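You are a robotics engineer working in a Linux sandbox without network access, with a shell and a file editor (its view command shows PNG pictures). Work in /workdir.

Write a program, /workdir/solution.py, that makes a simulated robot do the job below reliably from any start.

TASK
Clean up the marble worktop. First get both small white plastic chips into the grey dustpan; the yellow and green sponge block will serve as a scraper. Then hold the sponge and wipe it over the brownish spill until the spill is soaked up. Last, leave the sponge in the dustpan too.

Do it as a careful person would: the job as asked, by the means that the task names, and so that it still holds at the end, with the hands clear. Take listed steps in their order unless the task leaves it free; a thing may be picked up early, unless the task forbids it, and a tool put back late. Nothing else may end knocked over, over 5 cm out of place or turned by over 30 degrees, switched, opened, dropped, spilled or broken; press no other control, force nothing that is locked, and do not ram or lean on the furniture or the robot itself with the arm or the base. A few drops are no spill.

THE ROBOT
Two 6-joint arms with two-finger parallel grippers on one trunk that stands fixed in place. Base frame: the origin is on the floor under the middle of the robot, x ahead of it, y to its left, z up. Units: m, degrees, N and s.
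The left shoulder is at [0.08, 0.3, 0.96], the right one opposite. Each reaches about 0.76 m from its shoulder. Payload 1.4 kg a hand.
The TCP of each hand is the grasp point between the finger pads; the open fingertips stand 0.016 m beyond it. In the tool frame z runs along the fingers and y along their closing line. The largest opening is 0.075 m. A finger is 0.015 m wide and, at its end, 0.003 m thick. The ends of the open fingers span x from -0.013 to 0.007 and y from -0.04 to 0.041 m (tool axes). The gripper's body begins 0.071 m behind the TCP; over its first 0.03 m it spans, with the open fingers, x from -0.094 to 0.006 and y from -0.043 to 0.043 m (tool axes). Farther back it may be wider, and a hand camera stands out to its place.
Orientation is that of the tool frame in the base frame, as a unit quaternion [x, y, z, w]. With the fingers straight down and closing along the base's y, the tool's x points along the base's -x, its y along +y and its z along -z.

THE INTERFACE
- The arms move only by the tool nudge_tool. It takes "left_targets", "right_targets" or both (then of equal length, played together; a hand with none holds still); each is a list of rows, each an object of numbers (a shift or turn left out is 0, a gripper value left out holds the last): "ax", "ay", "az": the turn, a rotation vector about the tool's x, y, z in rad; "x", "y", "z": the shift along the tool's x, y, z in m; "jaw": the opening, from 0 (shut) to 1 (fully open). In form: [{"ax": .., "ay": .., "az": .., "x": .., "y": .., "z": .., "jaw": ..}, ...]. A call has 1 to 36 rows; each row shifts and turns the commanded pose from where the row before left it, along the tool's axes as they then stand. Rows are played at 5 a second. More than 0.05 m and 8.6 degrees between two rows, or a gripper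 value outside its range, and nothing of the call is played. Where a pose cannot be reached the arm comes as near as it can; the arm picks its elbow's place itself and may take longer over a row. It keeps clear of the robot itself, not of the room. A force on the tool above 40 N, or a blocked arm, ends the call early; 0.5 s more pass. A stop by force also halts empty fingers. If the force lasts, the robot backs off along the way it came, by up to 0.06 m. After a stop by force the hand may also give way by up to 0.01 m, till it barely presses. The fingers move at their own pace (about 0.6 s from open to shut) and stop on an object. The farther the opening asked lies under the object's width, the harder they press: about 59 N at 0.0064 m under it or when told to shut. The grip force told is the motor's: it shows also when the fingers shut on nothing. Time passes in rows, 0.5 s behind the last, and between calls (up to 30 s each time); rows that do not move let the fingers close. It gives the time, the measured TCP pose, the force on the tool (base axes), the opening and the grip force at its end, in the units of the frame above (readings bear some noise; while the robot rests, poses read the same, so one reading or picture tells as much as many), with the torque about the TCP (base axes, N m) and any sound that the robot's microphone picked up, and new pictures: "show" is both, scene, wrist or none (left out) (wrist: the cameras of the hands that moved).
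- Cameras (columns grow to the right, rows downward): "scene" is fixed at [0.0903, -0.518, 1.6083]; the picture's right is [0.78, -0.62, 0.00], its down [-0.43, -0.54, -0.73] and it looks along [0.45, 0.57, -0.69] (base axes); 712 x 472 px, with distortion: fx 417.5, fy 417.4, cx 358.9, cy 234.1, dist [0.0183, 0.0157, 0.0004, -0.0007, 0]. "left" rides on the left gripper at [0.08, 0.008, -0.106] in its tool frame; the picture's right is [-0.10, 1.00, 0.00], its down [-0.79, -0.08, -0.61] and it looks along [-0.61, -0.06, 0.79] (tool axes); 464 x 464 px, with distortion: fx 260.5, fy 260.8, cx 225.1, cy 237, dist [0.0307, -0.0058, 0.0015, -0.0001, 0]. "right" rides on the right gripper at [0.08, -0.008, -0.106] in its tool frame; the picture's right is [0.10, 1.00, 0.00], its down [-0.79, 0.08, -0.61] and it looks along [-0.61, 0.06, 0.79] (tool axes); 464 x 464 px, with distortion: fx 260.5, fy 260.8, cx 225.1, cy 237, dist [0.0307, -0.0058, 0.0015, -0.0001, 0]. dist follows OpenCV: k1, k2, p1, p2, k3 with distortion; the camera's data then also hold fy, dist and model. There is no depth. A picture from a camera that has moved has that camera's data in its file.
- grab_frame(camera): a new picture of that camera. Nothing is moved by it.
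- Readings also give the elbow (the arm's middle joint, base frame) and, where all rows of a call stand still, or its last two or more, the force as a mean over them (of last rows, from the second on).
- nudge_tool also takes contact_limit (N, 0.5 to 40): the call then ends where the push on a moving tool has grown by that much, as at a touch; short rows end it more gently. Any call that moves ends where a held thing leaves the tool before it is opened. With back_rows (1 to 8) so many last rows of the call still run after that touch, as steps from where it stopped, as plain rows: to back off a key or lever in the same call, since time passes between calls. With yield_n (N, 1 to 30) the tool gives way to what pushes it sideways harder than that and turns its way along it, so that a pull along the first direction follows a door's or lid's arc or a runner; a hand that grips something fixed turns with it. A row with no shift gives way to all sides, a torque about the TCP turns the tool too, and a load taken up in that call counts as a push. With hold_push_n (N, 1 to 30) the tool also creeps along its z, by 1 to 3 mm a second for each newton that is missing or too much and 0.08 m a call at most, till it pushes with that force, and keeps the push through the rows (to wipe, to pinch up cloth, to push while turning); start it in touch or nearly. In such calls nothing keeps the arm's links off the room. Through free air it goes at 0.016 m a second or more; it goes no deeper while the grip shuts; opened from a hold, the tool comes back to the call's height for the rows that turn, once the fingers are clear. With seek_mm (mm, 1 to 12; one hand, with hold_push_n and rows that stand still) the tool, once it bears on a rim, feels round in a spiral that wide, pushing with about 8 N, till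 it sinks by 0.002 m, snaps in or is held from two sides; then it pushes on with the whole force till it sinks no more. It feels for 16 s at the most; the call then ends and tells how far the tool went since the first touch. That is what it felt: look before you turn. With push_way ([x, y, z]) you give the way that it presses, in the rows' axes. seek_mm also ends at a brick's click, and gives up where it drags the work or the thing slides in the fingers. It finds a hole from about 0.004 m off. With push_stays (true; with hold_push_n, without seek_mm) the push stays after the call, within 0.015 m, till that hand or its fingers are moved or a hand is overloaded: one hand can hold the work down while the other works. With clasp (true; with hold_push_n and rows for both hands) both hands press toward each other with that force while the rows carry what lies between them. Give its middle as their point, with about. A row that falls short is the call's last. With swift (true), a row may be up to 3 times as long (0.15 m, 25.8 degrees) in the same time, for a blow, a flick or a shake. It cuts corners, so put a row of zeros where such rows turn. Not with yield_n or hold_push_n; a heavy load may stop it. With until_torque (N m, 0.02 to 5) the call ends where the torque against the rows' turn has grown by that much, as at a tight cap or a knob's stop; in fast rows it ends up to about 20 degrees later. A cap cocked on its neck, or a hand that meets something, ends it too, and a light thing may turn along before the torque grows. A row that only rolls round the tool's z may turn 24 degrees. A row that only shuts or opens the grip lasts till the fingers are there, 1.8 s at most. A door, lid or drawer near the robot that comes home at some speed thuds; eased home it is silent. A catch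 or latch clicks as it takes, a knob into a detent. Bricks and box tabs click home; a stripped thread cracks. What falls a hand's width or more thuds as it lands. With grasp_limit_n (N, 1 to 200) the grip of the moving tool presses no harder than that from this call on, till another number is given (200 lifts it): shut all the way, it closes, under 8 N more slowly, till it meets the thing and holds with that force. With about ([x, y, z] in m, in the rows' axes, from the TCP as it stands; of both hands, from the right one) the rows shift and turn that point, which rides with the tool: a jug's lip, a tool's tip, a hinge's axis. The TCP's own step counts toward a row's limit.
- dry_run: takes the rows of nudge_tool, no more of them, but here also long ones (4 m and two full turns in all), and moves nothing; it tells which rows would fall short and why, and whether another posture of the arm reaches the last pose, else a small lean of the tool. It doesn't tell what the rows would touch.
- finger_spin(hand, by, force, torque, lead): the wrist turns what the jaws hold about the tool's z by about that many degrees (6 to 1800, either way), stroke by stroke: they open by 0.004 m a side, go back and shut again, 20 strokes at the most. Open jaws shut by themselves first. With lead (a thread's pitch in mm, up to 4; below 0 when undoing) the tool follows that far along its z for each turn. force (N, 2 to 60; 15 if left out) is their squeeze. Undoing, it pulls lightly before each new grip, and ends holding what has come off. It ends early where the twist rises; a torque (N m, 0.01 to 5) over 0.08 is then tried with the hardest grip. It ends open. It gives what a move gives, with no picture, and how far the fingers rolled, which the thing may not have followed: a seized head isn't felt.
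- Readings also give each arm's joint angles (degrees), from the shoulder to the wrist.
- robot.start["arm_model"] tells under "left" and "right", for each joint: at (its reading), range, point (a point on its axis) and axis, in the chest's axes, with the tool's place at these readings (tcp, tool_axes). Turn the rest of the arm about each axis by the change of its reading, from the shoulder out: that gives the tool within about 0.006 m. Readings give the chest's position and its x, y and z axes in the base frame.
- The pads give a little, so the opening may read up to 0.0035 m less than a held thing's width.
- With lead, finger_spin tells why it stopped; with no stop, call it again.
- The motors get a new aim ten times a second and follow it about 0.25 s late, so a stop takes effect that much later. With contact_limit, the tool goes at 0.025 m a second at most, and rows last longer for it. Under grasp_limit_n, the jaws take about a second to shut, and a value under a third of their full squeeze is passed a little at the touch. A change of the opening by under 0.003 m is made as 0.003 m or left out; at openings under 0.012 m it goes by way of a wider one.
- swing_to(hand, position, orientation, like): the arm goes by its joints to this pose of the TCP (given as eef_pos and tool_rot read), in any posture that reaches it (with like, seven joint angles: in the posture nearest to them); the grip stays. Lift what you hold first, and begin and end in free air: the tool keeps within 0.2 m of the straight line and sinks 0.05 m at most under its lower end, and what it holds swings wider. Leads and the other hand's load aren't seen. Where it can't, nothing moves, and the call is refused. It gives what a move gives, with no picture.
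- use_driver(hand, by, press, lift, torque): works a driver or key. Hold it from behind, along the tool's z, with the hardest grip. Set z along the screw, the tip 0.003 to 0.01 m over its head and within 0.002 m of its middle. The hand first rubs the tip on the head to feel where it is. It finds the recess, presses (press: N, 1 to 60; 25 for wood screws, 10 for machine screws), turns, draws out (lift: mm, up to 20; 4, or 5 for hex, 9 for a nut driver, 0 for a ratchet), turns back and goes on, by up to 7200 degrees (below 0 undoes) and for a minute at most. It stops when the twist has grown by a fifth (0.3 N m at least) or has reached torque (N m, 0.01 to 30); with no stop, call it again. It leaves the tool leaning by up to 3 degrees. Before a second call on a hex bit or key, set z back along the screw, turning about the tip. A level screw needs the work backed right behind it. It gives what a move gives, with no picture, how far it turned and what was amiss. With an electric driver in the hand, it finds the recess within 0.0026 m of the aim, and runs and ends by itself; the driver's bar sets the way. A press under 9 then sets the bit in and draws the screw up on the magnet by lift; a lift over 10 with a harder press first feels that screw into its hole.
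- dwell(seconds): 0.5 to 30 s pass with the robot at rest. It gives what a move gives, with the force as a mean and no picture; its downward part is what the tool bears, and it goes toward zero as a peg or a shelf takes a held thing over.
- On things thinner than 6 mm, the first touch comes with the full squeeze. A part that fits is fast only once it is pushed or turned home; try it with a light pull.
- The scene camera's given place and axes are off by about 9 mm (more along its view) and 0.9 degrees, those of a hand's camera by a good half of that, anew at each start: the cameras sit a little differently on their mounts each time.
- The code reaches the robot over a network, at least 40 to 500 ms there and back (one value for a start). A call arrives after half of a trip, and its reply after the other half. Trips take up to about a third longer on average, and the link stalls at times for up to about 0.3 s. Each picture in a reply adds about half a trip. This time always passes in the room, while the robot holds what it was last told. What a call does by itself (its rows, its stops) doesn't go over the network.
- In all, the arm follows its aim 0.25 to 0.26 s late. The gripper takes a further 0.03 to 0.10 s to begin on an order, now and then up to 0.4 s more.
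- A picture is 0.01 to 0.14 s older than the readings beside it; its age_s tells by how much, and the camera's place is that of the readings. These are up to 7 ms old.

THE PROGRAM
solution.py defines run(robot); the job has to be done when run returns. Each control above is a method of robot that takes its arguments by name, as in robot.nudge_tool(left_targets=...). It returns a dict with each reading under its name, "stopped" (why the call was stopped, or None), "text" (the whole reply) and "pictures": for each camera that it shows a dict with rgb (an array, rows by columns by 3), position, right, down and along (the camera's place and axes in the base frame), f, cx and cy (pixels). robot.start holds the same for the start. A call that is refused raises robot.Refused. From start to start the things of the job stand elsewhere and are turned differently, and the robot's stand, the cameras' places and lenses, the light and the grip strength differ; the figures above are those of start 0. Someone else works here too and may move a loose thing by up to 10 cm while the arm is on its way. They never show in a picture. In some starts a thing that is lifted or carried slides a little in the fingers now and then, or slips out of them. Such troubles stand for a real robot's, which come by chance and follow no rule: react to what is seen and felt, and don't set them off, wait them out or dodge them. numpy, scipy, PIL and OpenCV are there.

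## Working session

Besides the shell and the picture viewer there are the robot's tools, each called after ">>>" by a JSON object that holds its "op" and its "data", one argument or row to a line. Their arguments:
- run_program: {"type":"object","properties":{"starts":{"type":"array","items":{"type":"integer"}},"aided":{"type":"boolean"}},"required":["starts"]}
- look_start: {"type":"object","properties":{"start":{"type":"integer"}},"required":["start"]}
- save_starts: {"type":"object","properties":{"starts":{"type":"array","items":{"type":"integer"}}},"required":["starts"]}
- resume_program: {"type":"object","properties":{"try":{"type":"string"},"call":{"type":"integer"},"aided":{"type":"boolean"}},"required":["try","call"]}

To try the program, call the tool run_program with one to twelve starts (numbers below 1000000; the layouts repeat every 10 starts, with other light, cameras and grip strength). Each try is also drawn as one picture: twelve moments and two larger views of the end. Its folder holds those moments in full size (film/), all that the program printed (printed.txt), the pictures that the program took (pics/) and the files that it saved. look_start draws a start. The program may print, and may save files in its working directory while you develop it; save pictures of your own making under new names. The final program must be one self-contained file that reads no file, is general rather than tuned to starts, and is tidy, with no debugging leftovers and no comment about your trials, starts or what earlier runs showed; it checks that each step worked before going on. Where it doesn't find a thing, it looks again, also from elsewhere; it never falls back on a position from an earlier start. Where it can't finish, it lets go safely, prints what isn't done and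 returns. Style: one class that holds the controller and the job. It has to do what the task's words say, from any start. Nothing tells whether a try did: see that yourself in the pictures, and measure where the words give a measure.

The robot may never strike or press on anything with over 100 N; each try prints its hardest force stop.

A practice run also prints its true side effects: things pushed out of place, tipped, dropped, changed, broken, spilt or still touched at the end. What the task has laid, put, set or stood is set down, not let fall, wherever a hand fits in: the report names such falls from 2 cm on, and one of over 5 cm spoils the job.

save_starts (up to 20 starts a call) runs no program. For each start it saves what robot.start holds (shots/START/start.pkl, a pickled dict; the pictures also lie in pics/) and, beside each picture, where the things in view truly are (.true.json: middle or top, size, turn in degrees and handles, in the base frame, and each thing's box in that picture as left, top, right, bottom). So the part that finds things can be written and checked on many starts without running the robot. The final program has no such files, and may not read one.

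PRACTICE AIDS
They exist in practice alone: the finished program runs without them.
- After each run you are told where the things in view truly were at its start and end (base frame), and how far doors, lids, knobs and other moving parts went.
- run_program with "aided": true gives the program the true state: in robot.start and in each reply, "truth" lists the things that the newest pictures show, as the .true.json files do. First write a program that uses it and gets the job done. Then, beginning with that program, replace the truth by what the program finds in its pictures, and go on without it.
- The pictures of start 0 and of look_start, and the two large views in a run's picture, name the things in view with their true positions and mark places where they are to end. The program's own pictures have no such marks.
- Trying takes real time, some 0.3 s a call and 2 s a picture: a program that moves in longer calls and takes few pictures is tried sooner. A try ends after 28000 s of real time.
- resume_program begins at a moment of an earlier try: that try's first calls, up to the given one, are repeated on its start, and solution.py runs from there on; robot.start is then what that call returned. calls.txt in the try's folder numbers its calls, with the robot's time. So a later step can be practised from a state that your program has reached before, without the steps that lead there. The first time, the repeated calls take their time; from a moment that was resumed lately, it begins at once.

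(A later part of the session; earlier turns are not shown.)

```bash
cd /workdir/dev && sed -n 1,420p p_job.py
```

```text
    # ------------------------------------------------------------------ looking for things

    def picture(self, name):
        """A new picture, with the camera's place put right as far as that is known."""
        cam = self.robot.grab_frame(camera=name)["pictures"][name]
        if name == "scene":
            return moved_camera(cam, self.scene_error[:3], self.scene_error[3:], cam["position"])
        position, rotation = self.pose(name)
        sunk = self.sinks[name] * UP
        return moved_camera(cam, rotation @ self.mounts[name] - sunk, rotation @ self.leans[name], position + sunk)

    def views(self, hand, ys):
        """The scene camera's view and then, as long as more are asked for, a hand's from above these y."""
        yield self.picture("scene")
        for y in ys:
            spot = np.array([(self.edge or MAP_X[0] + 0.1) - 0.01, y, CLEAR + 0.06])
            azimuth = bearing(spot - SHOULDERS[hand]) / 2
            pose = self.first_in_reach(hand, [(spot, attitude(azimuth, tilt)) for tilt in (25, 35, 45)])
            if self.go(hand, pose, spot[2]):
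                yield self.picture(hand)

    def lookout(self, hand, places):
        """Take the held sponge to where the arm hides the least of these places."""
        cam, side = self.robot.start["pictures"]["scene"], HANDS[hand]
        options = []
        for i, (y, height) in enumerate(((0.45, 0.06), (0.53, 0.06), (0.61, 0.06), (0.05, 0.1))):
            pose = holding(self.edge + 0.07, side * y, side * (y - 0.3) * 100, self.grip["hold"], height)
            joints = self.solve(hand, pose)
            if joints is not None:
                options.append((self.hidden(cam, places, {hand: joints}).mean() + 0.01 * i, pose))
        return self.carry(hand, min(options, key=lambda option: option[0])[1])

    def locate_edge(self):
        for cam in self.views("left", (0.3, 0.1)):
            line = self.find_edge(cam)
            if line is not None:
                self.edge = float(np.polyval(line, 0.05))
                return
        raise RuntimeError("the worktop's edge can't be found")

    def locate_pan(self):
        for hand in HANDS:
            self.rest(hand)
        searches = [(np.array([self.edge + 0.13, 0, yaw]), (0.12, 0.3)) for yaw in (0, 70)]
        searches = searches if self.pan is None else [(self.pan, 0.13), *searches]
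        for cam in self.views("left", (0.2, 0.05)):
            for search in searches:
                pan = self.find_pan(cam, *search)
                if pan is not None:
                    self.pan = pan
                    return
        raise RuntimeError("the dustpan can't be found")

    def sponge_in(self, cam):
        return self.find_sponge(cam, np.array([self.edge + 0.12, 0.0, TOP]), (0.16, 0.7))

    def locate_sponge(self, hand):
        self.rest(hand)
        for cam in self.views(hand, HANDS[hand] * np.array([0.4, 0.2, 0.0, 0.55])):
            self.sponge = self.sponge_in(cam)
            if self.sponge:
                return
        raise RuntimeError("the sponge can't be found")

    def sight_sponge(self, hand, known_yaw=None):
        """Measure the sponge with a hand's camera. From high enough, that also tells how the hand sinks and leans."""
        position, rotation = self.pose(hand)
        high = position[2] > TOP + 0.058
        self.sponge = self.find_sponge(self.picture(hand), position, 0.2, pivot=position,
                                       play=0.02 if high else 0.003, known_yaw=known_yaw)
        if high and self.sponge and self.sponge["whole"] and self.sponge["misfit"] < 0.005:
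            self.align_hand(hand, self.sponge)
        return self.sponge

    def in_pan(self, places, depth=0.0):
        """Whether places lie in the dustpan, by at least this depth from its lip."""
        ahead, left = relative(places, *self.pan)
        return (depth - PAN_HALF_DEPTH < ahead) & (ahead < PAN_HALF_DEPTH) & (np.abs(left) < PAN_HALF_WIDTH)

    def pan_walls(self):
        """Points along the top of the dustpan's walls and handle."""
        points = self.pan_edges()[0]
        handle = np.linspace((PAN_HALF_DEPTH, 0, PAN_WALL), (PAN_HANDLE, 0, PAN_WALL + 0.015), 16)
        return placed(np.vstack([points[32:], handle]), *self.pan)

    def chips_in(self, cam, known=(), before=None):
        """The two likeliest chips in a picture. Known ones are kept if they are hidden or no others show.

        With an earlier picture and the chips that it showed, marks in the marble are ruled out,
        and whatever else is new on the worktop counts too: a chip may have been set on its end.
        """
        rims = project(cam, self.pan_walls())
        spots = self.chip_spots(cam, (self.edge - 0.04, -0.55), (self.edge + 0.27, self.pan[1] + 0.09))
        if before:
            marks = self.new_marks(cam, before["rgb"])
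            likely = np.reshape([*marks, *(cast(cam, pixel, TOP)[0] for pixel in before["chips"])], (-1, 3))
            spots = [(score, spot) for score, spot in spots if score > 0.25
                     or gaps(spot, *self.pan, PAN) < 0.02 or norm(likely - spot, axis=1).min(initial=1) < 0.025]
            spots += [(0.23, mark) for mark in marks if 0.02 < mark[0] - self.edge < 0.25 and mark[1] > -0.45
                      and (np.ravel(relative(mark, *self.pan)) < -PAN / 2 - [0.012, 0.04]).any()
                      and not self.hidden(cam, mark, radius=1.6 * ARM_RADIUS)]

        def plausible(score, spot):
            gap, ahead = gaps(spot, *self.pan, PAN), relative(spot, *self.pan)[0]
            near_pan, comb = gap < 0.02, gap < 0.035 and ahead > 0.09
            possible = self.in_pan(spot) or (spot[0] > self.edge + 0.008 and spot[1] < self.pan[1])
            pixel, width = project(cam, spot + CHIP[2] * UP), cam["f"] * CHIP[1] / norm(spot - cam["position"])
            crowded = norm(rims - pixel, axis=1).min() < 0.6 * width or (near_pan and ahead > 0.065)
            # The strip of marble between the dark lip and the worktop's edge looks much like a chip.
            strip = near_pan and spot[0] < self.edge + 0.03 and not self.in_pan(spot, 0.014)
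            crowded = crowded or (strip and abs(self.pan[2]) < 30)
            least = 0.32 if crowded else 0.27 if strip else 0.2 if near_pan else 0.13
            return score > least and possible and not comb and not self.hidden(cam, spot)

        chips = [chip for chip in known if self.hidden(cam, chip)]
        for score, spot in [spot for spot in spots if plausible(*spot)] + [(0.1, chip) for chip in known]:
            if all(norm(spot - chip) > (0.013 if score > 0.2 else 0.035) for chip in chips):
                chips.append(spot)
        return chips[:2]

    def locate_chips(self):
        """Look until two chips are seen, if need be with the right hand's camera too."""
        self.locate_pan()
        self.chips = []
        for i, cam in enumerate(self.views("right", (-0.05, -0.22, -0.4))):
            seen = self.chips_in(cam, before=None if i else self.before.get("turned"))
            self.chips = (self.chips + [new for new in seen if all(norm(new - chip) > 0.05 for chip in self.chips)])[:2]
            if len(self.chips) == 2:
                break
        self.rest("right")

    def spill_in(self, cam, before=None):
        """The places on the open worktop that are stained brown; an earlier picture lets pale ones show too."""
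        tint, grid = self.brownness(cam)
        stain = morph((tint > 0.15) & (tint < 0.45), cv2.MORPH_OPEN, 3)
        if before is not None:
            marble = self.brownness({**cam, "rgb": before["rgb"]})[0]
            marble[around((marble > 0.12) & (marble < 0.45), 5, 7)] = 0
            stain = (cv2.medianBlur((tint - marble).astype(np.float32), 5) > 0.06) & (tint < 0.45)
            stain &= norm(grid - self.spill.mean(0), axis=2) < 0.13
        stain &= (np.abs(grid[..., 0] - self.edge - 0.12) < 0.11) & ~self.in_pan(grid, -0.005)
        stain[stain] = ~self.hidden(cam, grid[stain])
        patches = blobs(stain, 20)
        return grid[np.any(patches[:1] if before is None else patches, 0)] if patches else np.empty((0, 3))

    def remember(self, name):
        """Keep the scene's picture, and the pixels of the chips in it, for telling later what has changed."""
        cam = self.picture("scene")
        self.before[name] = {"rgb": cam["rgb"], "chips": [project(cam, chip) for chip in self.chips]}

    def locate_spill(self):
        for cam in self.views("left", (0.25, 0.1)):
            self.spill = self.spill_in(cam)
            if len(self.spill) > 100:
                return
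        raise RuntimeError("the spill can't be found")

    # ------------------------------------------------------------------ camera corrections

    def align_hand_camera(self, hand):
        """Correct a hand camera's place by where it shows the fingertips."""
        for y in (0.3, 0.2, 0.4):
            if not self.go(hand, (np.array([self.edge - 0.02, y * HANDS[hand], CLEAR]), attitude(0, 16))):
                continue
            self.jaws(hand, 0.2)
            narrow = self.picture(hand)
            self.jaws(hand, 1.0)
            shift = self.fingertip_shift(self.picture(hand), narrow, self.pose(hand))
            if shift is not None:
                self.mounts[hand] += shift
                return

    def align_hand(self, hand, sponge):
        """Correct how a hand sinks and leans by its view of the sponge, unless that lies aslant or hangs."""
        lean = self.leans[hand] + self.pose(hand)[1].T @ [*sponge["lean"], 0]
        if norm(lean) < 0.17 and sponge["at"][2] < ALOFT:
            on_pan = self.pan is not None and gaps(sponge["at"], *self.pan, PAN)[0] < 0.02
            sink = np.clip(self.sinks[hand] + sponge["at"][2] - TOP - on_pan * PAN_FLOOR, -0.008, 0.02)
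            sponge["at"][2] -= sink - self.sinks[hand]
            self.leans[hand], self.sinks[hand] = lean, sink

    def align_scene_camera(self, hand):
        """Correct the scene camera by where a hand measures the sponge, if it lies still meanwhile."""
        for _ in range(3):
            before = self.sponge_in(self.picture("scene"))
            self.sponge = before or self.sponge
            measured = self.hover(hand, HOLDS)
            self.rest(hand)
            cam = self.picture("scene")
            after = self.sponge_in(cam)
            if not (measured and after):
                return
            if before and norm(before["at"] - after["at"]) < 0.005:
                break
        places = [np.r_[sponge["at"][:2], TOP + SPONGE[2]] for sponge in (after, self.sponge)]
        self.sightings.append((project(cam, places[0]), places[1]))
        pixels, places = map(np.array, zip(*self.sightings))
        given = self.robot.start["pictures"]["scene"]

        def misses(error):
            view = moved_camera(given, error[:3], error[3:], given["position"])
            return np.r_[(project(view, places) - pixels).ravel() / 1.5, error / np.repeat([0.012, 0.016], 3)]

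        self.scene_error = least_squares(misses, np.zeros(6), x_scale=0.01).x
        self.locate_edge()

    # ------------------------------------------------------------------ the sponge

    def choose_hold(self, hand, holds):
        """The azimuth and the hold with which a hand reaches the sponge, and its pose above; or None."""
        x, y, _ = self.sponge["at"]
        if self.sponge["standing"]:
            return None
        height = 0.052 + self.in_reach_of_pan(x, y) * 0.02
        nearer = nearest_turn(self.sponge["yaw"], bearing(self.sponge["at"] - SHOULDERS[hand]))
        for hold, azimuth in product(holds + FAR_HOLDS, (nearer, nearer - np.copysign(180, nearer))):
            low, high = (holding(x, y, azimuth, hold, h) for h in (GRIP_HEIGHT, height))
            if self.reaches(hand, [low, high]):
                return azimuth, hold, self.above(hand, high, TOP + height + 0.023)
        return None

    def hover(self, hand, holds):
        """Bring the open hand over the sponge, wherever that has got to; gives the azimuth and the hold.

        Gives None if this hand has no hold on it and it lies on the other hand's side.
        """
        for _ in range(8):
            if not self.sponge:
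                self.locate_sponge(hand)
            aim, planned = self.sponge["at"], self.choose_hold(hand, holds)
            if not planned and aim[1] * HANDS[hand] < 0:
                return None
            if not planned:
                self.nudge_sponge(hand)
                continue
            over = planned[2]
            if self.go(hand, (over[0] + 0.005 * UP, over[1])):
                self.settle(hand, over, 0.006, tries=1)
            if self.sight_sponge(hand) and norm((self.sponge["at"] - aim)[:2]) < 0.02:
                choice = self.choose_hold(hand, holds)
                if choice and abs(choice[0] - planned[0]) < 15:
                    return choice[:2]
        raise RuntimeError("the hand can't get over the sponge")

    def nudge_sponge(self, hand):
        """Look closely at a sponge that offers no hold; if that is so, topple it or turn it with the fingertips."""
        way = bearing(self.sponge["at"] - SHOULDERS[hand])
        back, height = (0.05, 0.115) if self.sponge["standing"] else (0.025, 0.08)
        views = [holding(*self.sponge["at"][:2], way, (tilt, back), height) for tilt in (30, 38, 45)]
        self.go(hand, self.first_in_reach(hand, views))
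        if not self.sight_sponge(hand) or self.choose_hold(hand, FAR_HOLDS):
            return
        track = self.toppling_track() if self.sponge["standing"] else self.turning_track(way)
        choices = [[(place, attitude(way, tilt)) for place in track] for tilt in (30, 38, 45)]
        poses = next((poses for poses in choices if self.reaches(hand, poses)), None)
        if poses is None:
            raise RuntimeError("the sponge is out of reach")
        self.jaws(hand, 0.1)
        if self.go(hand, (track[0] + 0.03 * UP, poses[0][1])) and self.settle(hand, poses[0], 0.004):
            self.follow(hand, poses[1:], 0.008)
        self.rise(hand, CLEAR)
        self.jaws(hand, 1.0)
        self.sponge = None

    def turning_track(self, way):
        """A push that swings the sponge toward a direction: at its near end, or close to the edge at its far end."""
        middle, yaw = self.sponge["at"], nearest_turn(self.sponge["yaw"], way)
        sense, end = np.sign(yaw - way), 1 if middle[0] < self.edge + 0.1 else -1
        pivot = middle - 0.04 * end * heading(yaw)
        return placed([(0.062 * end, 0.056 * end * sense, 0.027)], *pivot[:2], yaw - sense * np.arange(0, 56, 11))[:, 0]

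    def toppling_track(self):
        """A push at the top of a standing sponge that lays it green face up."""
        track = placed([(0, 0.04, 0.06), (0, -0.025, 0.06), (0, -0.05, 0)], *self.sponge["at"][:2], self.sponge["yaw"])
        if track[-1, 0] < self.edge + 0.015:
            raise RuntimeError("the sponge stands on its side, too near the edge to be toppled")
        return track[:2]

    def in_reach_of_pan(self, x, y):
        return self.pan is not None and bool(norm(self.pan_walls()[:, :2] - [x, y], axis=1).min() < 0.06)

    def take_sponge(self, hand, holds):
        """Pick the sponge up. If it lies too far on the other side, the other hand brings it nearer."""
        for _ in range(6):
            choice = self.hover(hand, holds)
            if not choice:
                self.rest(hand)
                self.pass_sponge("left" if hand == "right" else "right")
            elif self.grip_sponge(hand, *choice):
                return
            else:
                self.put_down(hand)
        raise RuntimeError("the sponge can't be gripped")

    def squared(self, hand, x, y, azimuth, hold, height):
        """A pose for gripping the sponge, rolled against the hand's lean as far as the reach allows."""
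        position, rotation = holding(x, y, azimuth, hold, height)
        roll = (rotation @ self.leans[hand] @ heading(azimuth)) * heading(azimuth)
        poses = [(position, cv2.Rodrigues(-share * roll)[0] @ rotation) for share in (1, 0.5, 0)]
        return self.first_in_reach(hand, poses)

    def grip_sponge(self, hand, azimuth, hold):
        """Grip the sponge across its width and lift it. The fingers clear it by little, so the camera guides them."""
        for _ in range(4):
            (x, y, foot), azimuth = self.sponge["at"], nearest_turn(self.sponge["yaw"], azimuth)
            foot = np.clip(foot - TOP, -0.003, 0.008)
            over = self.squared(hand, x, y, azimuth, hold, foot + SPONGE[2] + 0.02)
            self.settle(hand, over, 0.003)
            if not self.sight_sponge(hand, azimuth) or self.sponge["standing"]:
                return False
            (x, y, _), (position, rotation) = self.sponge["at"], self.pose(hand)
            ahead, left = relative(position, x, y, azimuth)
            skew = nearest_turn(self.sponge["yaw"] - bearing(rotation[:, 1]) - 90, 0)
            if abs(skew) > 20 or abs(left) > 0.025:
                return False
            if abs(left) < 0.002 and abs(ahead + hold[1]) < 0.008 and abs(skew) < 4:
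                self.settle(hand, (holding(x, y, azimuth, hold, foot + GRIP_HEIGHT)[0], over[1]), 0.003, 0.008, 5)
                self.jaws(hand, SPONGE_OPENING, SPONGE_SQUEEZE)
                position, rotation = self.pose(hand)
                self.grip = {"hand": hand, "hold": hold, "height": position[2] - TOP - foot + DROOP}
                self.follow(hand, [(position + 0.035 * UP, rotation)], 0.012)
                return self.holds_sponge(hand)
        return False

    def holds_sponge(self, hand):
        """Whether the sponge sits between the fingers as it was gripped, with its green face up."""
        if self.grip is None or not self.squeezes_sponge(hand):
            return False
        for pad, outline in self.sponge_masks(self.picture(hand)):
            first = self.grip.setdefault("outline", outline)
            lower, aside = np.argwhere(pad).mean(0) - np.argwhere(outline).mean(0)
            return (outline.sum() > 4000 and abs(aside) < 0.7 * lower
                    and (outline & first).sum() > 0.7 * (outline | first).sum())
        return False

    def let_go(self, hand):
        """Open the hand, lift it off and look at the sponge. If that clings to a finger, it is set down anew."""
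        self.grip = None
        for last in (False, False, True):
            self.jaws(hand, 1.0)
            self.rise(hand, TOP + 0.075)
            if not self.sight_sponge(hand) or self.sponge["at"][2] < ALOFT or last:
                return
            position, rotation = self.pose(hand)
            self.settle(hand, (position - (self.sponge["at"][2] - TOP + 0.008) * UP, rotation), 0.006, 0.01, 2)
            self.jaws(hand, SPONGE_OPENING, SPONGE_SQUEEZE)

    def put_down(self, hand):
        """Set the sponge down right under the hand, if it is still in it, and let go."""
        position, rotation = self.pose(hand)
        if self.grip and self.grip["hand"] == hand and self.squeezes_sponge(hand):
            low = np.r_[position[:2], TOP + self.grip["height"] - 0.003]
            self.follow(hand, [(low, rotation)], 0.01)
        self.let_go(hand)

    def held(self, x, y, azimuth, lift):
        """The tool pose that has the held sponge at x, y with its foot this far over the worktop."""
        return holding(x, y, azimuth, self.grip["hold"], self.grip["height"] + lift)

    def carry(self, hand, pose):
        """Carry the sponge to a pose, low unless the dustpan is in the way. False if it slipped."""
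        way = np.linspace(self.pose(hand)[0], pose[0], 12)
        passes_pan = self.pan is not None and any(self.in_reach_of_pan(x, y) for x, y, _ in way)
        self.go(hand, pose, TOP + self.grip["height"] + (0.074 if passes_pan else 0.032))
        return self.still_holds(hand)

    def still_holds(self, hand):
        """Check the grip. A sponge that has slid is set down for a new grip, a lost one is looked for."""
        if self.holds_sponge(hand):
            return True
        self.put_down(hand)
        return False

    def holds_for(self, hand, x, y, azimuth):
        """The holds with which a hand can bring the sponge to a spot, or else the one that reaches the farthest."""
        return [hold for hold in HOLDS if self.reaches(
            hand, [holding(x, y, azimuth, hold, height) for height in (GRIP_HEIGHT, 0.06)])] or FAR_HOLDS[-1:]

    def lay_sponge(self, hand, x, y, azimuth, floor=0.0):
        """Make one attempt at bringing the sponge to a spot; True if it then lies there."""
        if not self.grip:
            self.take_sponge(hand, self.holds_for(hand, x, y, azimuth))
        if not self.carry(hand, self.held(x, y, azimuth, 0.025)):
            return False
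        self.settle(hand, self.held(x, y, azimuth, floor + 0.008), 0.004)
        self.follow(hand, [self.held(x, y, azimuth, floor - 0.005)], 0.006)
        self.let_go(hand)
        return bool(self.sponge) and not self.sponge["standing"] and norm(self.sponge["at"][:2] - [x, y]) < 0.025

    def place_sponge(self, hand, x, y, azimuth):
        if not any(self.lay_sponge(hand, x, y, azimuth) for _ in range(5)):
            raise RuntimeError("the sponge can't be set down where it belongs")

    def park_sponge(self):
        """Lay the sponge on the left, clear of the turning dustpan."""
        self.place_sponge("left", self.edge + 0.07, 0.45, 10)

    def pass_sponge(self, hand):
        """Lay the sponge down for the other hand."""
        self.place_sponge(hand, *self.handover_spot(self.pan))
        self.rest(hand)

    def handover_spot(self, pan):
        """A free spot before the dustpan's mouth that both hands reach. It may overlap the lip if it has to."""
        xs, ys = self.edge + np.arange(0.03, 0.14, 0.01), np.arange(-0.17, 0.05, 0.005)
        spots = np.array(list(product(xs, ys, (-30, -15, 0))))
        inside = relative(spots, *pan)[0] + PAN_HALF_DEPTH
        room = gaps(self.chips, *spots.T).min(1, initial=1) - CHIP[0] / 2
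        costs = 30 * np.maximum(0.02 - room, 0) + 3 * np.maximum(inside + 0.05, 0) + 20 * np.maximum(inside + 0.01, 0)
        costs += 2 * np.abs(spots[:, 0] - self.edge - 0.05) - spots[:, 1] + 0.001 * np.abs(spots[:, 2] + 15)
        costs += 10 * np.maximum(norm(spots[:, :2] - SHOULDERS["left"][:2], axis=1) - 0.595, 0)
        for spot in spots[np.argsort(costs)]:
            needs = [("left", spot - self.disparity, HOLDS[-1]), ("left", spot, HOLDS[-1]),
                     ("right", spot, FAR_HOLDS[0])]
            if all(self.reaches(hand, [holding(*place, hold, height) for height in (0.06, GRIP_HEIGHT)])
                   for hand, place, hold in needs):
                return spot
        raise RuntimeError("there is no room to pass the sponge from hand to hand")

    # ------------------------------------------------------------------ the dustpan
```

```bash
cd /workdir/dev && sed -n 421,815p p_job.py
```

```text
    def station(self, yaw):
        """The dustpan's place at a yaw: off the chips and off the spill, which it would smear, and else far left."""
        x = self.edge + PAN_ROOM - np.abs(heading(yaw)[:2]) @ PAN / 2
        ys = self.pan_home[1] + np.arange(-0.02, 0.12, 0.002)
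        costs = (gaps(self.spill, x, ys, yaw, PAN) < 0.012).mean(1) - 0.1 * ys
        costs += 20 * np.maximum(0.035 - gaps(self.loose_chips(), x, ys, yaw, PAN).min(1, initial=1), 0)
        return np.array([x, ys[np.argmin(costs)], yaw])

    def scraping_station(self):
        """The dustpan's pose that faces the chips; it turns less if the sponge needs the room before its mouth."""
        for yaw in (88, 82, 76):
            pan = self.station(yaw)
            if gaps(self.handover_spot(pan), *pan, PAN) > 0.012:
                break
        return pan

    @staticmethod
    def pan_grip(pan, depth, tilt, lift=0.0):
        """The tool pose that pinches the dustpan's left wall, which rises with the depth from the lip."""
        on_wall = depth - PAN_HALF_DEPTH, PAN_HALF_WIDTH, 0.01 + 0.12 * depth + lift
        return placed([on_wall], *pan)[0], attitude(pan[2], tilt)

    def over_pan(self, hand, pan, grip):
        """A pose from which the open hand comes down over the wall, or None if there is none in reach."""
        for back, lift in ((0.045, 0.055), (0.02, 0.055), (0, 0.05), (0.045, 0.042)):
            position, rotation = self.pan_grip(pan, *grip, lift)
            pose = position - back * heading(pan[2]), rotation
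            if self.reaches(hand, [pose]):
                return pose
        return None

    def plan_pan_leg(self, way, grips, blocked):
        """A hand and its grip for the dustpan's way, or for a first part of it, and that part; or None.

        The grip keeps away from the blocked depths, where a chip lies by the wall.
        """
        choices = [(hand, grip) for grip in grips for hand in HANDS
                   if all(abs(grip[0] + 0.008 - depth) > 0.03 for depth in blocked)]
        if not choices:
            return None
        reached = np.array([[self.reaches(hand, [self.pan_grip(pan, *grip, lift) for lift in (PAN_LIFT, 0.0)])
                             and self.over_pan(hand, pan, grip) is not None for pan in way] for hand, grip in choices])
        from_start, to_end = reached.cumprod(1).sum(1), reached[:, ::-1].cumprod(1).sum(1)
        count = from_start.max()
        if count < 2:
            return None
        if count < len(way) or abs(way[-1][2] - way[0][2]) > 65:
            count = np.clip(len(way) // 2 + 1, min(len(way) - to_end.max() + 2, count), count)
        return *choices[np.argmax(from_start >= count)], way[:count]

    def move_pan(self, goal):
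        """Lift the dustpan to a goal. A long turn takes more than one grip."""
        doubted = False
        ahead, left = relative(np.reshape(self.chips, (-1, 3)), *self.pan)
        blocked = list(ahead[np.abs(left - PAN_HALF_WIDTH) < 0.058] + PAN_HALF_DEPTH)
        for slack in [1] * 5 + [2] * 5:
            self.locate_pan()
            if self.pan_untouched:
                self.pan_home = self.pan
            end = goal()
            if norm((self.pan - end)[:2]) < 0.02 * slack and abs((self.pan - end)[2]) < 8 * slack:
                return
            yaws = np.linspace(self.pan[2], end[2], int(abs(end[2] - self.pan[2]) / 10) + 2)[1:-1]
            way = [self.pan, *map(self.station, yaws), end]
            short_way, all_grips = np.linspace(*way[:2], 5), PAN_GRIPS + SPARE_PAN_GRIPS
            plans = (self.plan_pan_leg(*choice) for choice in (
                (way, PAN_GRIPS, blocked), (way, all_grips, blocked), (short_way, all_grips, blocked),
                (way, all_grips, blocked[-1:]), (short_way, all_grips, [])))
            leg = next(filter(None, plans), None)
            if not leg and norm((self.pan - end)[:2]) < 0.045 and abs((self.pan - end)[2]) < 20:
                return
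            if not leg:
                raise RuntimeError("the dustpan is out of reach")
            hand, grip, way = leg
            if not self.go(hand, self.over_pan(hand, self.pan, grip), TOP + 0.09):
                continue
            seen = self.find_pan(self.picture("scene"), self.pan, 0.13)
            doubted = not doubted and seen is not None and norm((seen - self.pan)[:2]) > 0.015
            if not doubted and self.lift_pan_along(hand, grip, way) > 0.01:
                blocked.append(grip[0] + 0.008)
        raise RuntimeError("the dustpan can't be brought to its place")

    def lift_pan_along(self, hand, grip, way):
        """Pinch the wall and, if it alone is between the fingers, carry the dustpan. Gives the pinch's width."""
        self.settle(hand, self.pan_grip(way[0], *grip, 0.008), 0.005, 0.015, 2)
        self.follow(hand, [self.pan_grip(way[0], *grip)], 0.008)
        width = self.jaws(hand, 0.0)
        if 0.001 < width < 0.01:
            self.pan_untouched = False
            self.settle(hand, self.pan_grip(way[0], *grip, PAN_LIFT), 0.006, 0.008, 2)
            for leg in np.array_split(way[1:], (len(way) + 1) // 3):
                if self.state[f"{hand}_width"] < 0.001:
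                    break
                self.pan = leg[-1]
                if not self.follow(hand, [self.pan_grip(pan, *grip, PAN_LIFT) for pan in leg], 0.016):
                    break
            else:
                self.follow(hand, [self.pan_grip(way[-1], *grip, PAN_LIFT / 2)], 0.008)
            position, rotation = self.pose(hand)
            if self.state[f"{hand}_width"] > 0.001:
                self.follow(hand, [(np.r_[position[:2], self.pan_grip(self.pan, *grip)[0][2]], rotation)], 0.008)
        self.jaws(hand, 1.0)
        position, rotation = self.pose(hand)
        self.settle(hand, (np.r_[position[:2] - 0.03 * rotation[:2, 2], TOP + 0.075], rotation), 0.012, tries=2)
        return width

    # ------------------------------------------------------------------ scraping

    def loose_chips(self, depth=0.05):
        return [chip for chip in self.chips if not self.in_pan(chip, depth)]

    def stroke(self, chip, way_out, way_in, slant, side, offset, depth):
        """A chip's track into the pan, and the x, y and azimuth of the sponge that pushes it.

        The track leaves in one direction and curves into another, at a distance to the left of the
        lip's middle. It then crosses the lip at a slant to the sponge's face: that turns a chip
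        broadside, where it would jam end-on. A chip that lies at the lip already has no room to
        turn, and is pushed across obliquely. The chip rides offset from the middle of the face.
        """
        def inside(place):
            return relative(place, *self.pan)[0][0] + PAN_HALF_DEPTH

        def onward(start, way, goal):
            length = max(goal - inside(start), 0.01) / np.cos(np.radians(way))
            return np.linspace(start, start + length * heading(self.pan[2] + way), LAST_STEPS + 1)[1:]

        if inside(chip) < -0.055:
            entry = placed([(-0.04 - PAN_HALF_DEPTH, side, 0)], *self.pan)[0]
            first, last, span = heading(way_out), heading(self.pan[2] + way_in), norm(entry - chip) / 3
            t = np.linspace(0, 1, 16)[:, None]
            track = np.vstack([chip - 0.028 * first, (1 - t) ** 3 * chip + 3 * t * (1 - t) ** 2 * (chip + span * first)
                               + 3 * t ** 2 * (1 - t) * (entry - span * last) + t ** 3 * entry])
            ways, across = bearing(np.gradient(track, axis=0)), way_in + slant
        else:
            across = np.clip(way_out - self.pan[2], *OBLIQUE)
            track = np.array([chip - 0.028 * heading(self.pan[2] + across), chip])
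            ways = self.pan[2] + np.r_[np.full(2 + LAST_STEPS, across), (across + way_in) / 2]
        track = np.vstack([track, onward(track[-1], across, 0.02)])
        track = np.vstack([track, onward(track[-1], way_in, depth)])
        ways = np.r_[ways, np.full(len(track) - len(ways), self.pan[2] + way_in)]
        middles = track - (SPONGE[1] / 2 + 0.011) * heading(ways) - offset * heading(ways - 90)
        return track, np.c_[middles[:, :2], ways - 90]

    def stroke_cost(self, track, poses, other, walls):
        """How much a stroke bends, and what it risks with the edge, lip, walls, clutter and the other chip."""
        inland = track[1:, 0] - self.edge
        cost = 0.012 * np.abs(np.diff(poses[:, 2])).sum() + 100 * max(0, min(inland[0], 0.07) - inland.min())
        cost += 150 * max(0, 0.06 - inland[0]) * max(0, 0.5 + np.sin(np.radians(poses[0, 2])))
        cost += 40 * max(0, self.edge - poses[0, 0])
        if len(poses) == 2 + 2 * LAST_STEPS and not self.in_pan(track[1], 0.004):
            cost += 0.08 * max(0, 40 - abs(poses[0, 2] + 90 - self.pan[2]))
        cost += 400 * max(0, 0.012 - gaps(walls, *poses.T).min())
        cost += 200 * max(0, np.abs(relative(track[-2 * LAST_STEPS:], *self.pan)[1]).max() + 0.04 - PAN_HALF_WIDTH)
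        clutter = gaps(self.clutter, *poses.T).min(0, initial=1)
        cost += 100 * max(0, 0.015 - clutter.min(initial=1)) + 0.1 * (clutter == 0).sum()
        if other is not None and self.in_pan(other, 0.04):
            cost += 15 * max(0, 0.045 - norm(track[-1] - other))
        elif other is not None:
            room = gaps(other, *poses.T)[:, 0] - CHIP[0] / 2
            ahead, left = relative(other, *poses[np.argmax(room < 0.004)])
            cost += 600 * max(0, 0.012 - room[0])
            if room.min() < 0.004 and abs(ahead) < 0.03 and left > 0:
                cost += 1.5
            else:
                cost += 250 * max(0, 0.012 - room.min()) * (2 if other[0] - self.edge < 0.07 else 1)
        return cost

    def plan_stroke(self, hold):
        """A chip and the sponge's poses for the safest stroke within the right arm's reach, or None."""
        walls, options, reached = self.pan_walls()[::2], [], {}
        for chip in self.loose_chips():
            other = next((each for each in self.chips if each is not chip), None)
            failed = [azimuth for place, azimuth in self.tried if norm(chip - place) < 0.015]
            for shape in STROKE_SHAPES if len(failed) < 4 else ():
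                track, poses = self.stroke(chip, *shape, STROKE_DEPTHS[0])
                cost = self.stroke_cost(track, poses, other, walls) + 2 * abs(chip[1] - self.pan[1])
                cost += sum(3 + (abs(poses[0, 2] - azimuth) < 8) for azimuth in failed)
                cost += 12 * abs(relative(track[-1], *self.pan)[1][0] + 0.04)
                cost += 0.5 * (shape[2] > 0) + 40 * abs(shape[4] - 0.006)
                options += [(cost - 25 * depth, chip, (*shape, depth)) for depth in STROKE_DEPTHS]
        for _, chip, shape in sorted(options, key=lambda option: option[0])[:2500]:
            poses = self.stroke(chip, *shape)[1]
            for pose, height in [(poses[-1], 0.05), (poses[0], 0.055), *product(poses[::5], [GRIP_HEIGHT + DROOP])]:
                key = (*np.round(pose, 3), height)
                if key not in reached:
                    reached[key] = self.reaches("right", [holding(*pose, hold, height)])
                if not reached[key]:
                    break
            else:
                return chip, poses
        return None

    def update_chips(self, known, before):
        """See where the dustpan and the chips are now."""
        cam = self.picture("scene")
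        if self.hidden(cam, self.pan_walls()).mean() < 0.2:
            pan = self.find_pan(cam, self.pan, 0.13)
            self.pan = self.pan if pan is None else pan
        self.chips = self.chips_in(cam, known, before)

    def survey(self, known):
        """Clear the scene camera's view of the chips and their way to the dustpan, and look."""
        if self.grip:
            self.lookout("right", np.vstack([np.linspace(chip, np.r_[self.pan[:2], TOP], 6) for chip in self.chips]))
        if not self.grip:
            self.rest("right")
        self.update_chips(known, self.before["turned"])

    def hold_pan(self):
        """Press on the back of the dustpan's floor with the left fingertips, or the chips would shove it."""
        poses = [(spot, attitude(-20, 32)) for spot in
                 placed([(0.07, left, PAN_FLOOR + 0.024) for left in (0.01, 0.025, 0.04, 0.055)], *self.pan)]
        self.jaws("left", 0.1)
        if self.go("left", self.first_in_reach("left", poses)):
            self.press("left", HOLD_FORCE)

    def push_along(self, poses):
        """Push a chip along a stroke, in short legs. The sponge is pressed down, or it would roll over the chip."""
        self.settle("right", self.held(*poses[0], 0.005), 0.004, 0.01, 3)
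        # Pressed down beyond the worktop's edge, the sponge would sink and catch on it.
        while len(poses) > LAST_STEPS + 2 and self.pose("right")[0][0] < self.edge - 0.006:
            poses = poses[1:]
            self.follow("right", [self.held(*poses[0], 0.001)], 0.01)
        self.press("right", SCRAPE_FORCE)
        curve, crossing, run_in = np.split(poses[2:], [-2 * LAST_STEPS, -LAST_STEPS])
        count = int(norm(np.diff(curve[:, :2], axis=0), axis=1).sum() / 0.06) + 1
        for leg in filter(len, [*np.array_split(curve, count), crossing, run_in]):
            self.slide("right", [self.held(*pose, 0) for pose in leg[::-2][::-1]], SCRAPE_FORCE, 0.012)
            if self.state["stopped"] or norm(self.pose("right")[0][:2] - self.held(*leg[-1], 0)[0][:2]) > 0.035:
                break
        position, rotation = self.pose("right")
        self.follow("right", [(position - 0.02 * rotation[:, 1] + 0.035 * UP, rotation)], 0.015)
        self.rise("right", TOP + self.grip["height"] + 0.04)

    def scrape_once(self, chip, poses):
        self.hold_pan()
        if self.carry("right", self.held(*poses[0], 0.03)):
            self.tried.append((chip, poses[0, 2]))
            self.push_along(poses)
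            self.still_holds("right")
        self.rest("left")
        self.jaws("left", 1.0)
        self.survey([each for each in self.chips if gaps(each, *poses.T).min() > CHIP[0]])

    def scrape_chips(self):
        """Scrape until no chip shows outside or no stroke is left, and lay the sponge down for the left hand."""
        self.tried = []
        for _ in range(14):
            if not self.loose_chips():
                break
            if not self.grip:
                self.take_sponge("right", FAR_HOLDS)
                self.survey(self.chips)
                continue
            stroke = self.plan_stroke(self.grip["hold"])
            if not stroke:
                break
            self.scrape_once(*stroke)
        if self.grip:
            self.pass_sponge("right")
        self.rest("right")

    # ------------------------------------------------------------------ wiping

    def wipe_spill(self):
        """Wipe at least twice, and until no stain shows; True if it is gone."""
        stain = left_over = np.vstack([self.spill, self.spill_in(self.picture("scene"), self.before["home"])])
        wipes = 0
        for _ in range(8):
            if not self.grip:
                self.take_sponge("left", self.holds_for("left", *self.spot_in_pan()))
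            if self.wipe(stain) and self.lookout("left", self.spill):
                wipes += 1
                left_over = self.spill_in(self.picture("scene"), self.before["home"])
                if wipes > 1 and not len(left_over):
                    break
                stain = left_over if len(left_over) else self.spill
        return len(left_over) < len(self.spill) / 10

    def wipe(self, stain):
        """Rub the sponge to and fro over a stain, in lanes side by side."""
        low, high = stain.min(0), stain.max(0)
        ys = np.linspace(low[1] + 0.008, high[1] - 0.008, int((high[1] - low[1]) / 0.03) + 2)
        ys = np.maximum(ys, self.pan_walls()[:, 1].max() + SPONGE[1] / 2 + 0.014)
        xs = np.clip(np.linspace(low[0] - 0.005, high[0] + 0.005, 12), self.edge + 0.03, self.edge + 0.17)
        xs = [xs[0]] + [x for x in xs if self.reaches("left", [self.held(x, ys[0], 0, 0)])]
        if not self.carry("left", self.held(xs[0], ys[0], 0, 0.025)):
            return False
        self.settle("left", self.held(xs[0], ys[0], 0, 0.008), 0.004, 0.01, 3)
        self.press("left", WIPE_FORCE)
        for y in ys:
            self.slide("left", [self.held(x, y, 0, 0) for x in (xs[0], xs[-1], xs[0])], WIPE_FORCE, 0.012)
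        self.rise("left", TOP + self.grip["height"] + 0.035)
        return self.still_holds("left")

    # ------------------------------------------------------------------ the job

    def spot_in_pan(self):
        """The place on the dustpan's floor that has the most room for the sponge."""
        offsets = np.array(list(product(np.arange(-0.03, 0.041, 0.01), np.arange(-0.06, 0.061, 0.01), (0, -15, -30))))
        spots = np.c_[placed(offsets * [1, 1, 0], *self.pan)[:, :2], offsets[:, 2] + self.pan[2]]
        room = np.minimum(gaps(self.chips, *spots.T).min(1, initial=1) - CHIP[0] / 2,
                          gaps(self.pan_walls(), *spots.T).min(1) - 0.012)
        costs = -np.minimum(room, 0.012) * 10 + norm(offsets[:, :2], axis=1) - 0.0003 * offsets[:, 2]
        costs += 2 * np.maximum(norm(spots[:, :2] - SHOULDERS["left"][:2], axis=1) - 0.585, 0)
        hold = self.grip["hold"] if self.grip else HOLDS[-1]
        for spot in spots[np.argsort(costs)]:
            if self.reaches("left", [holding(*spot, hold, height) for height in (0.06, GRIP_HEIGHT)]):
                return spot
        raise RuntimeError("the dustpan is out of reach")

    def get_ready(self):
        """Clear the view, put the cameras right and find the things."""
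        for hand in HANDS:
            self.follow(hand, [(np.r_[self.pose(hand)[0][:2], TOP + 0.08], attitude(0, 16))], 0.045)
            self.rest(hand)
        self.locate_edge()
        for hand in HANDS:
            self.align_hand_camera(hand)
            self.rest(hand)
        self.align_scene_camera("left")
        self.locate_pan()
        self.chips = self.chips_in(self.picture("scene"))
        self.remember("home")
        self.locate_spill()
        self.park_sponge()

    def turn_pan(self):
        """Turn the dustpan to face the chips, and lay the sponge before it for the right hand."""
        self.move_pan(self.scraping_station)
        self.locate_chips()
        if "turned" not in self.before:
            self.remember("turned")
        self.pass_sponge("left")
        laid = self.sponge["at"]
        self.align_scene_camera("right")
        if norm((self.sponge["at"] - laid)[:2]) < 0.035:
            self.disparity = (self.sponge["at"] - laid) * [1, 1, 0]
        self.locate_pan()
        self.clutter = self.find_clutter(self.picture("scene"), self.edge)

    def gather_chips(self):
        """Scrape the chips into the dustpan and put it back; True if both are seen in it."""
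        for last in (False, False, True):
            self.turn_pan()
            self.scrape_chips()
            self.park_sponge()
            self.locate_chips()
            gathered = len(self.chips) - len(self.loose_chips(0.03))
            if last or not self.loose_chips(0.03):
                self.move_pan(lambda: self.pan_home - [0.008, 0.005, 0])
                self.chips = self.chips_in(self.picture("scene"), before=self.before["home"])
                if not self.loose_chips(0.025):
                    return 2 in (gathered, len(self.chips))
        return False

    def stow_sponge(self):
        """Lay the sponge in the dustpan; True if it shows there once the hand is away."""
        for _ in range(5):
            self.update_chips(self.chips, self.before["home"])
            self.lay_sponge("left", *self.spot_in_pan(), floor=0.003)
            self.locate_sponge("left")
            self.locate_pan()
            if self.in_pan(self.sponge["at"], 0.05):
                return True
        return False

    def work(self):
        self.get_ready()
        if self.gather_chips():
            del self.undone["chips"]
        if self.wipe_spill():
            del self.undone["spill"]
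        if self.stow_sponge():
            del self.undone["sponge"]

    def clear_hand(self, hand):
        """Set down what a hand still holds, and take it aside."""
        if self.state[f"{hand}_width"] < 0.07:
            self.put_down(hand)
        self.rest(hand)

    def run(self):
        for step, *arguments in [(self.work,), (self.clear_hand, "left"), (self.clear_hand, "right")]:
            try:
                step(*arguments)
            except (RuntimeError, ValueError, self.robot.Refused) as trouble:
                print(f"Stopped: {trouble}.")
        if self.undone:
            print(f"Not done: {'; '.join(self.undone.values())}.")


def run(robot):
    WorktopCleaner(robot).run()
```

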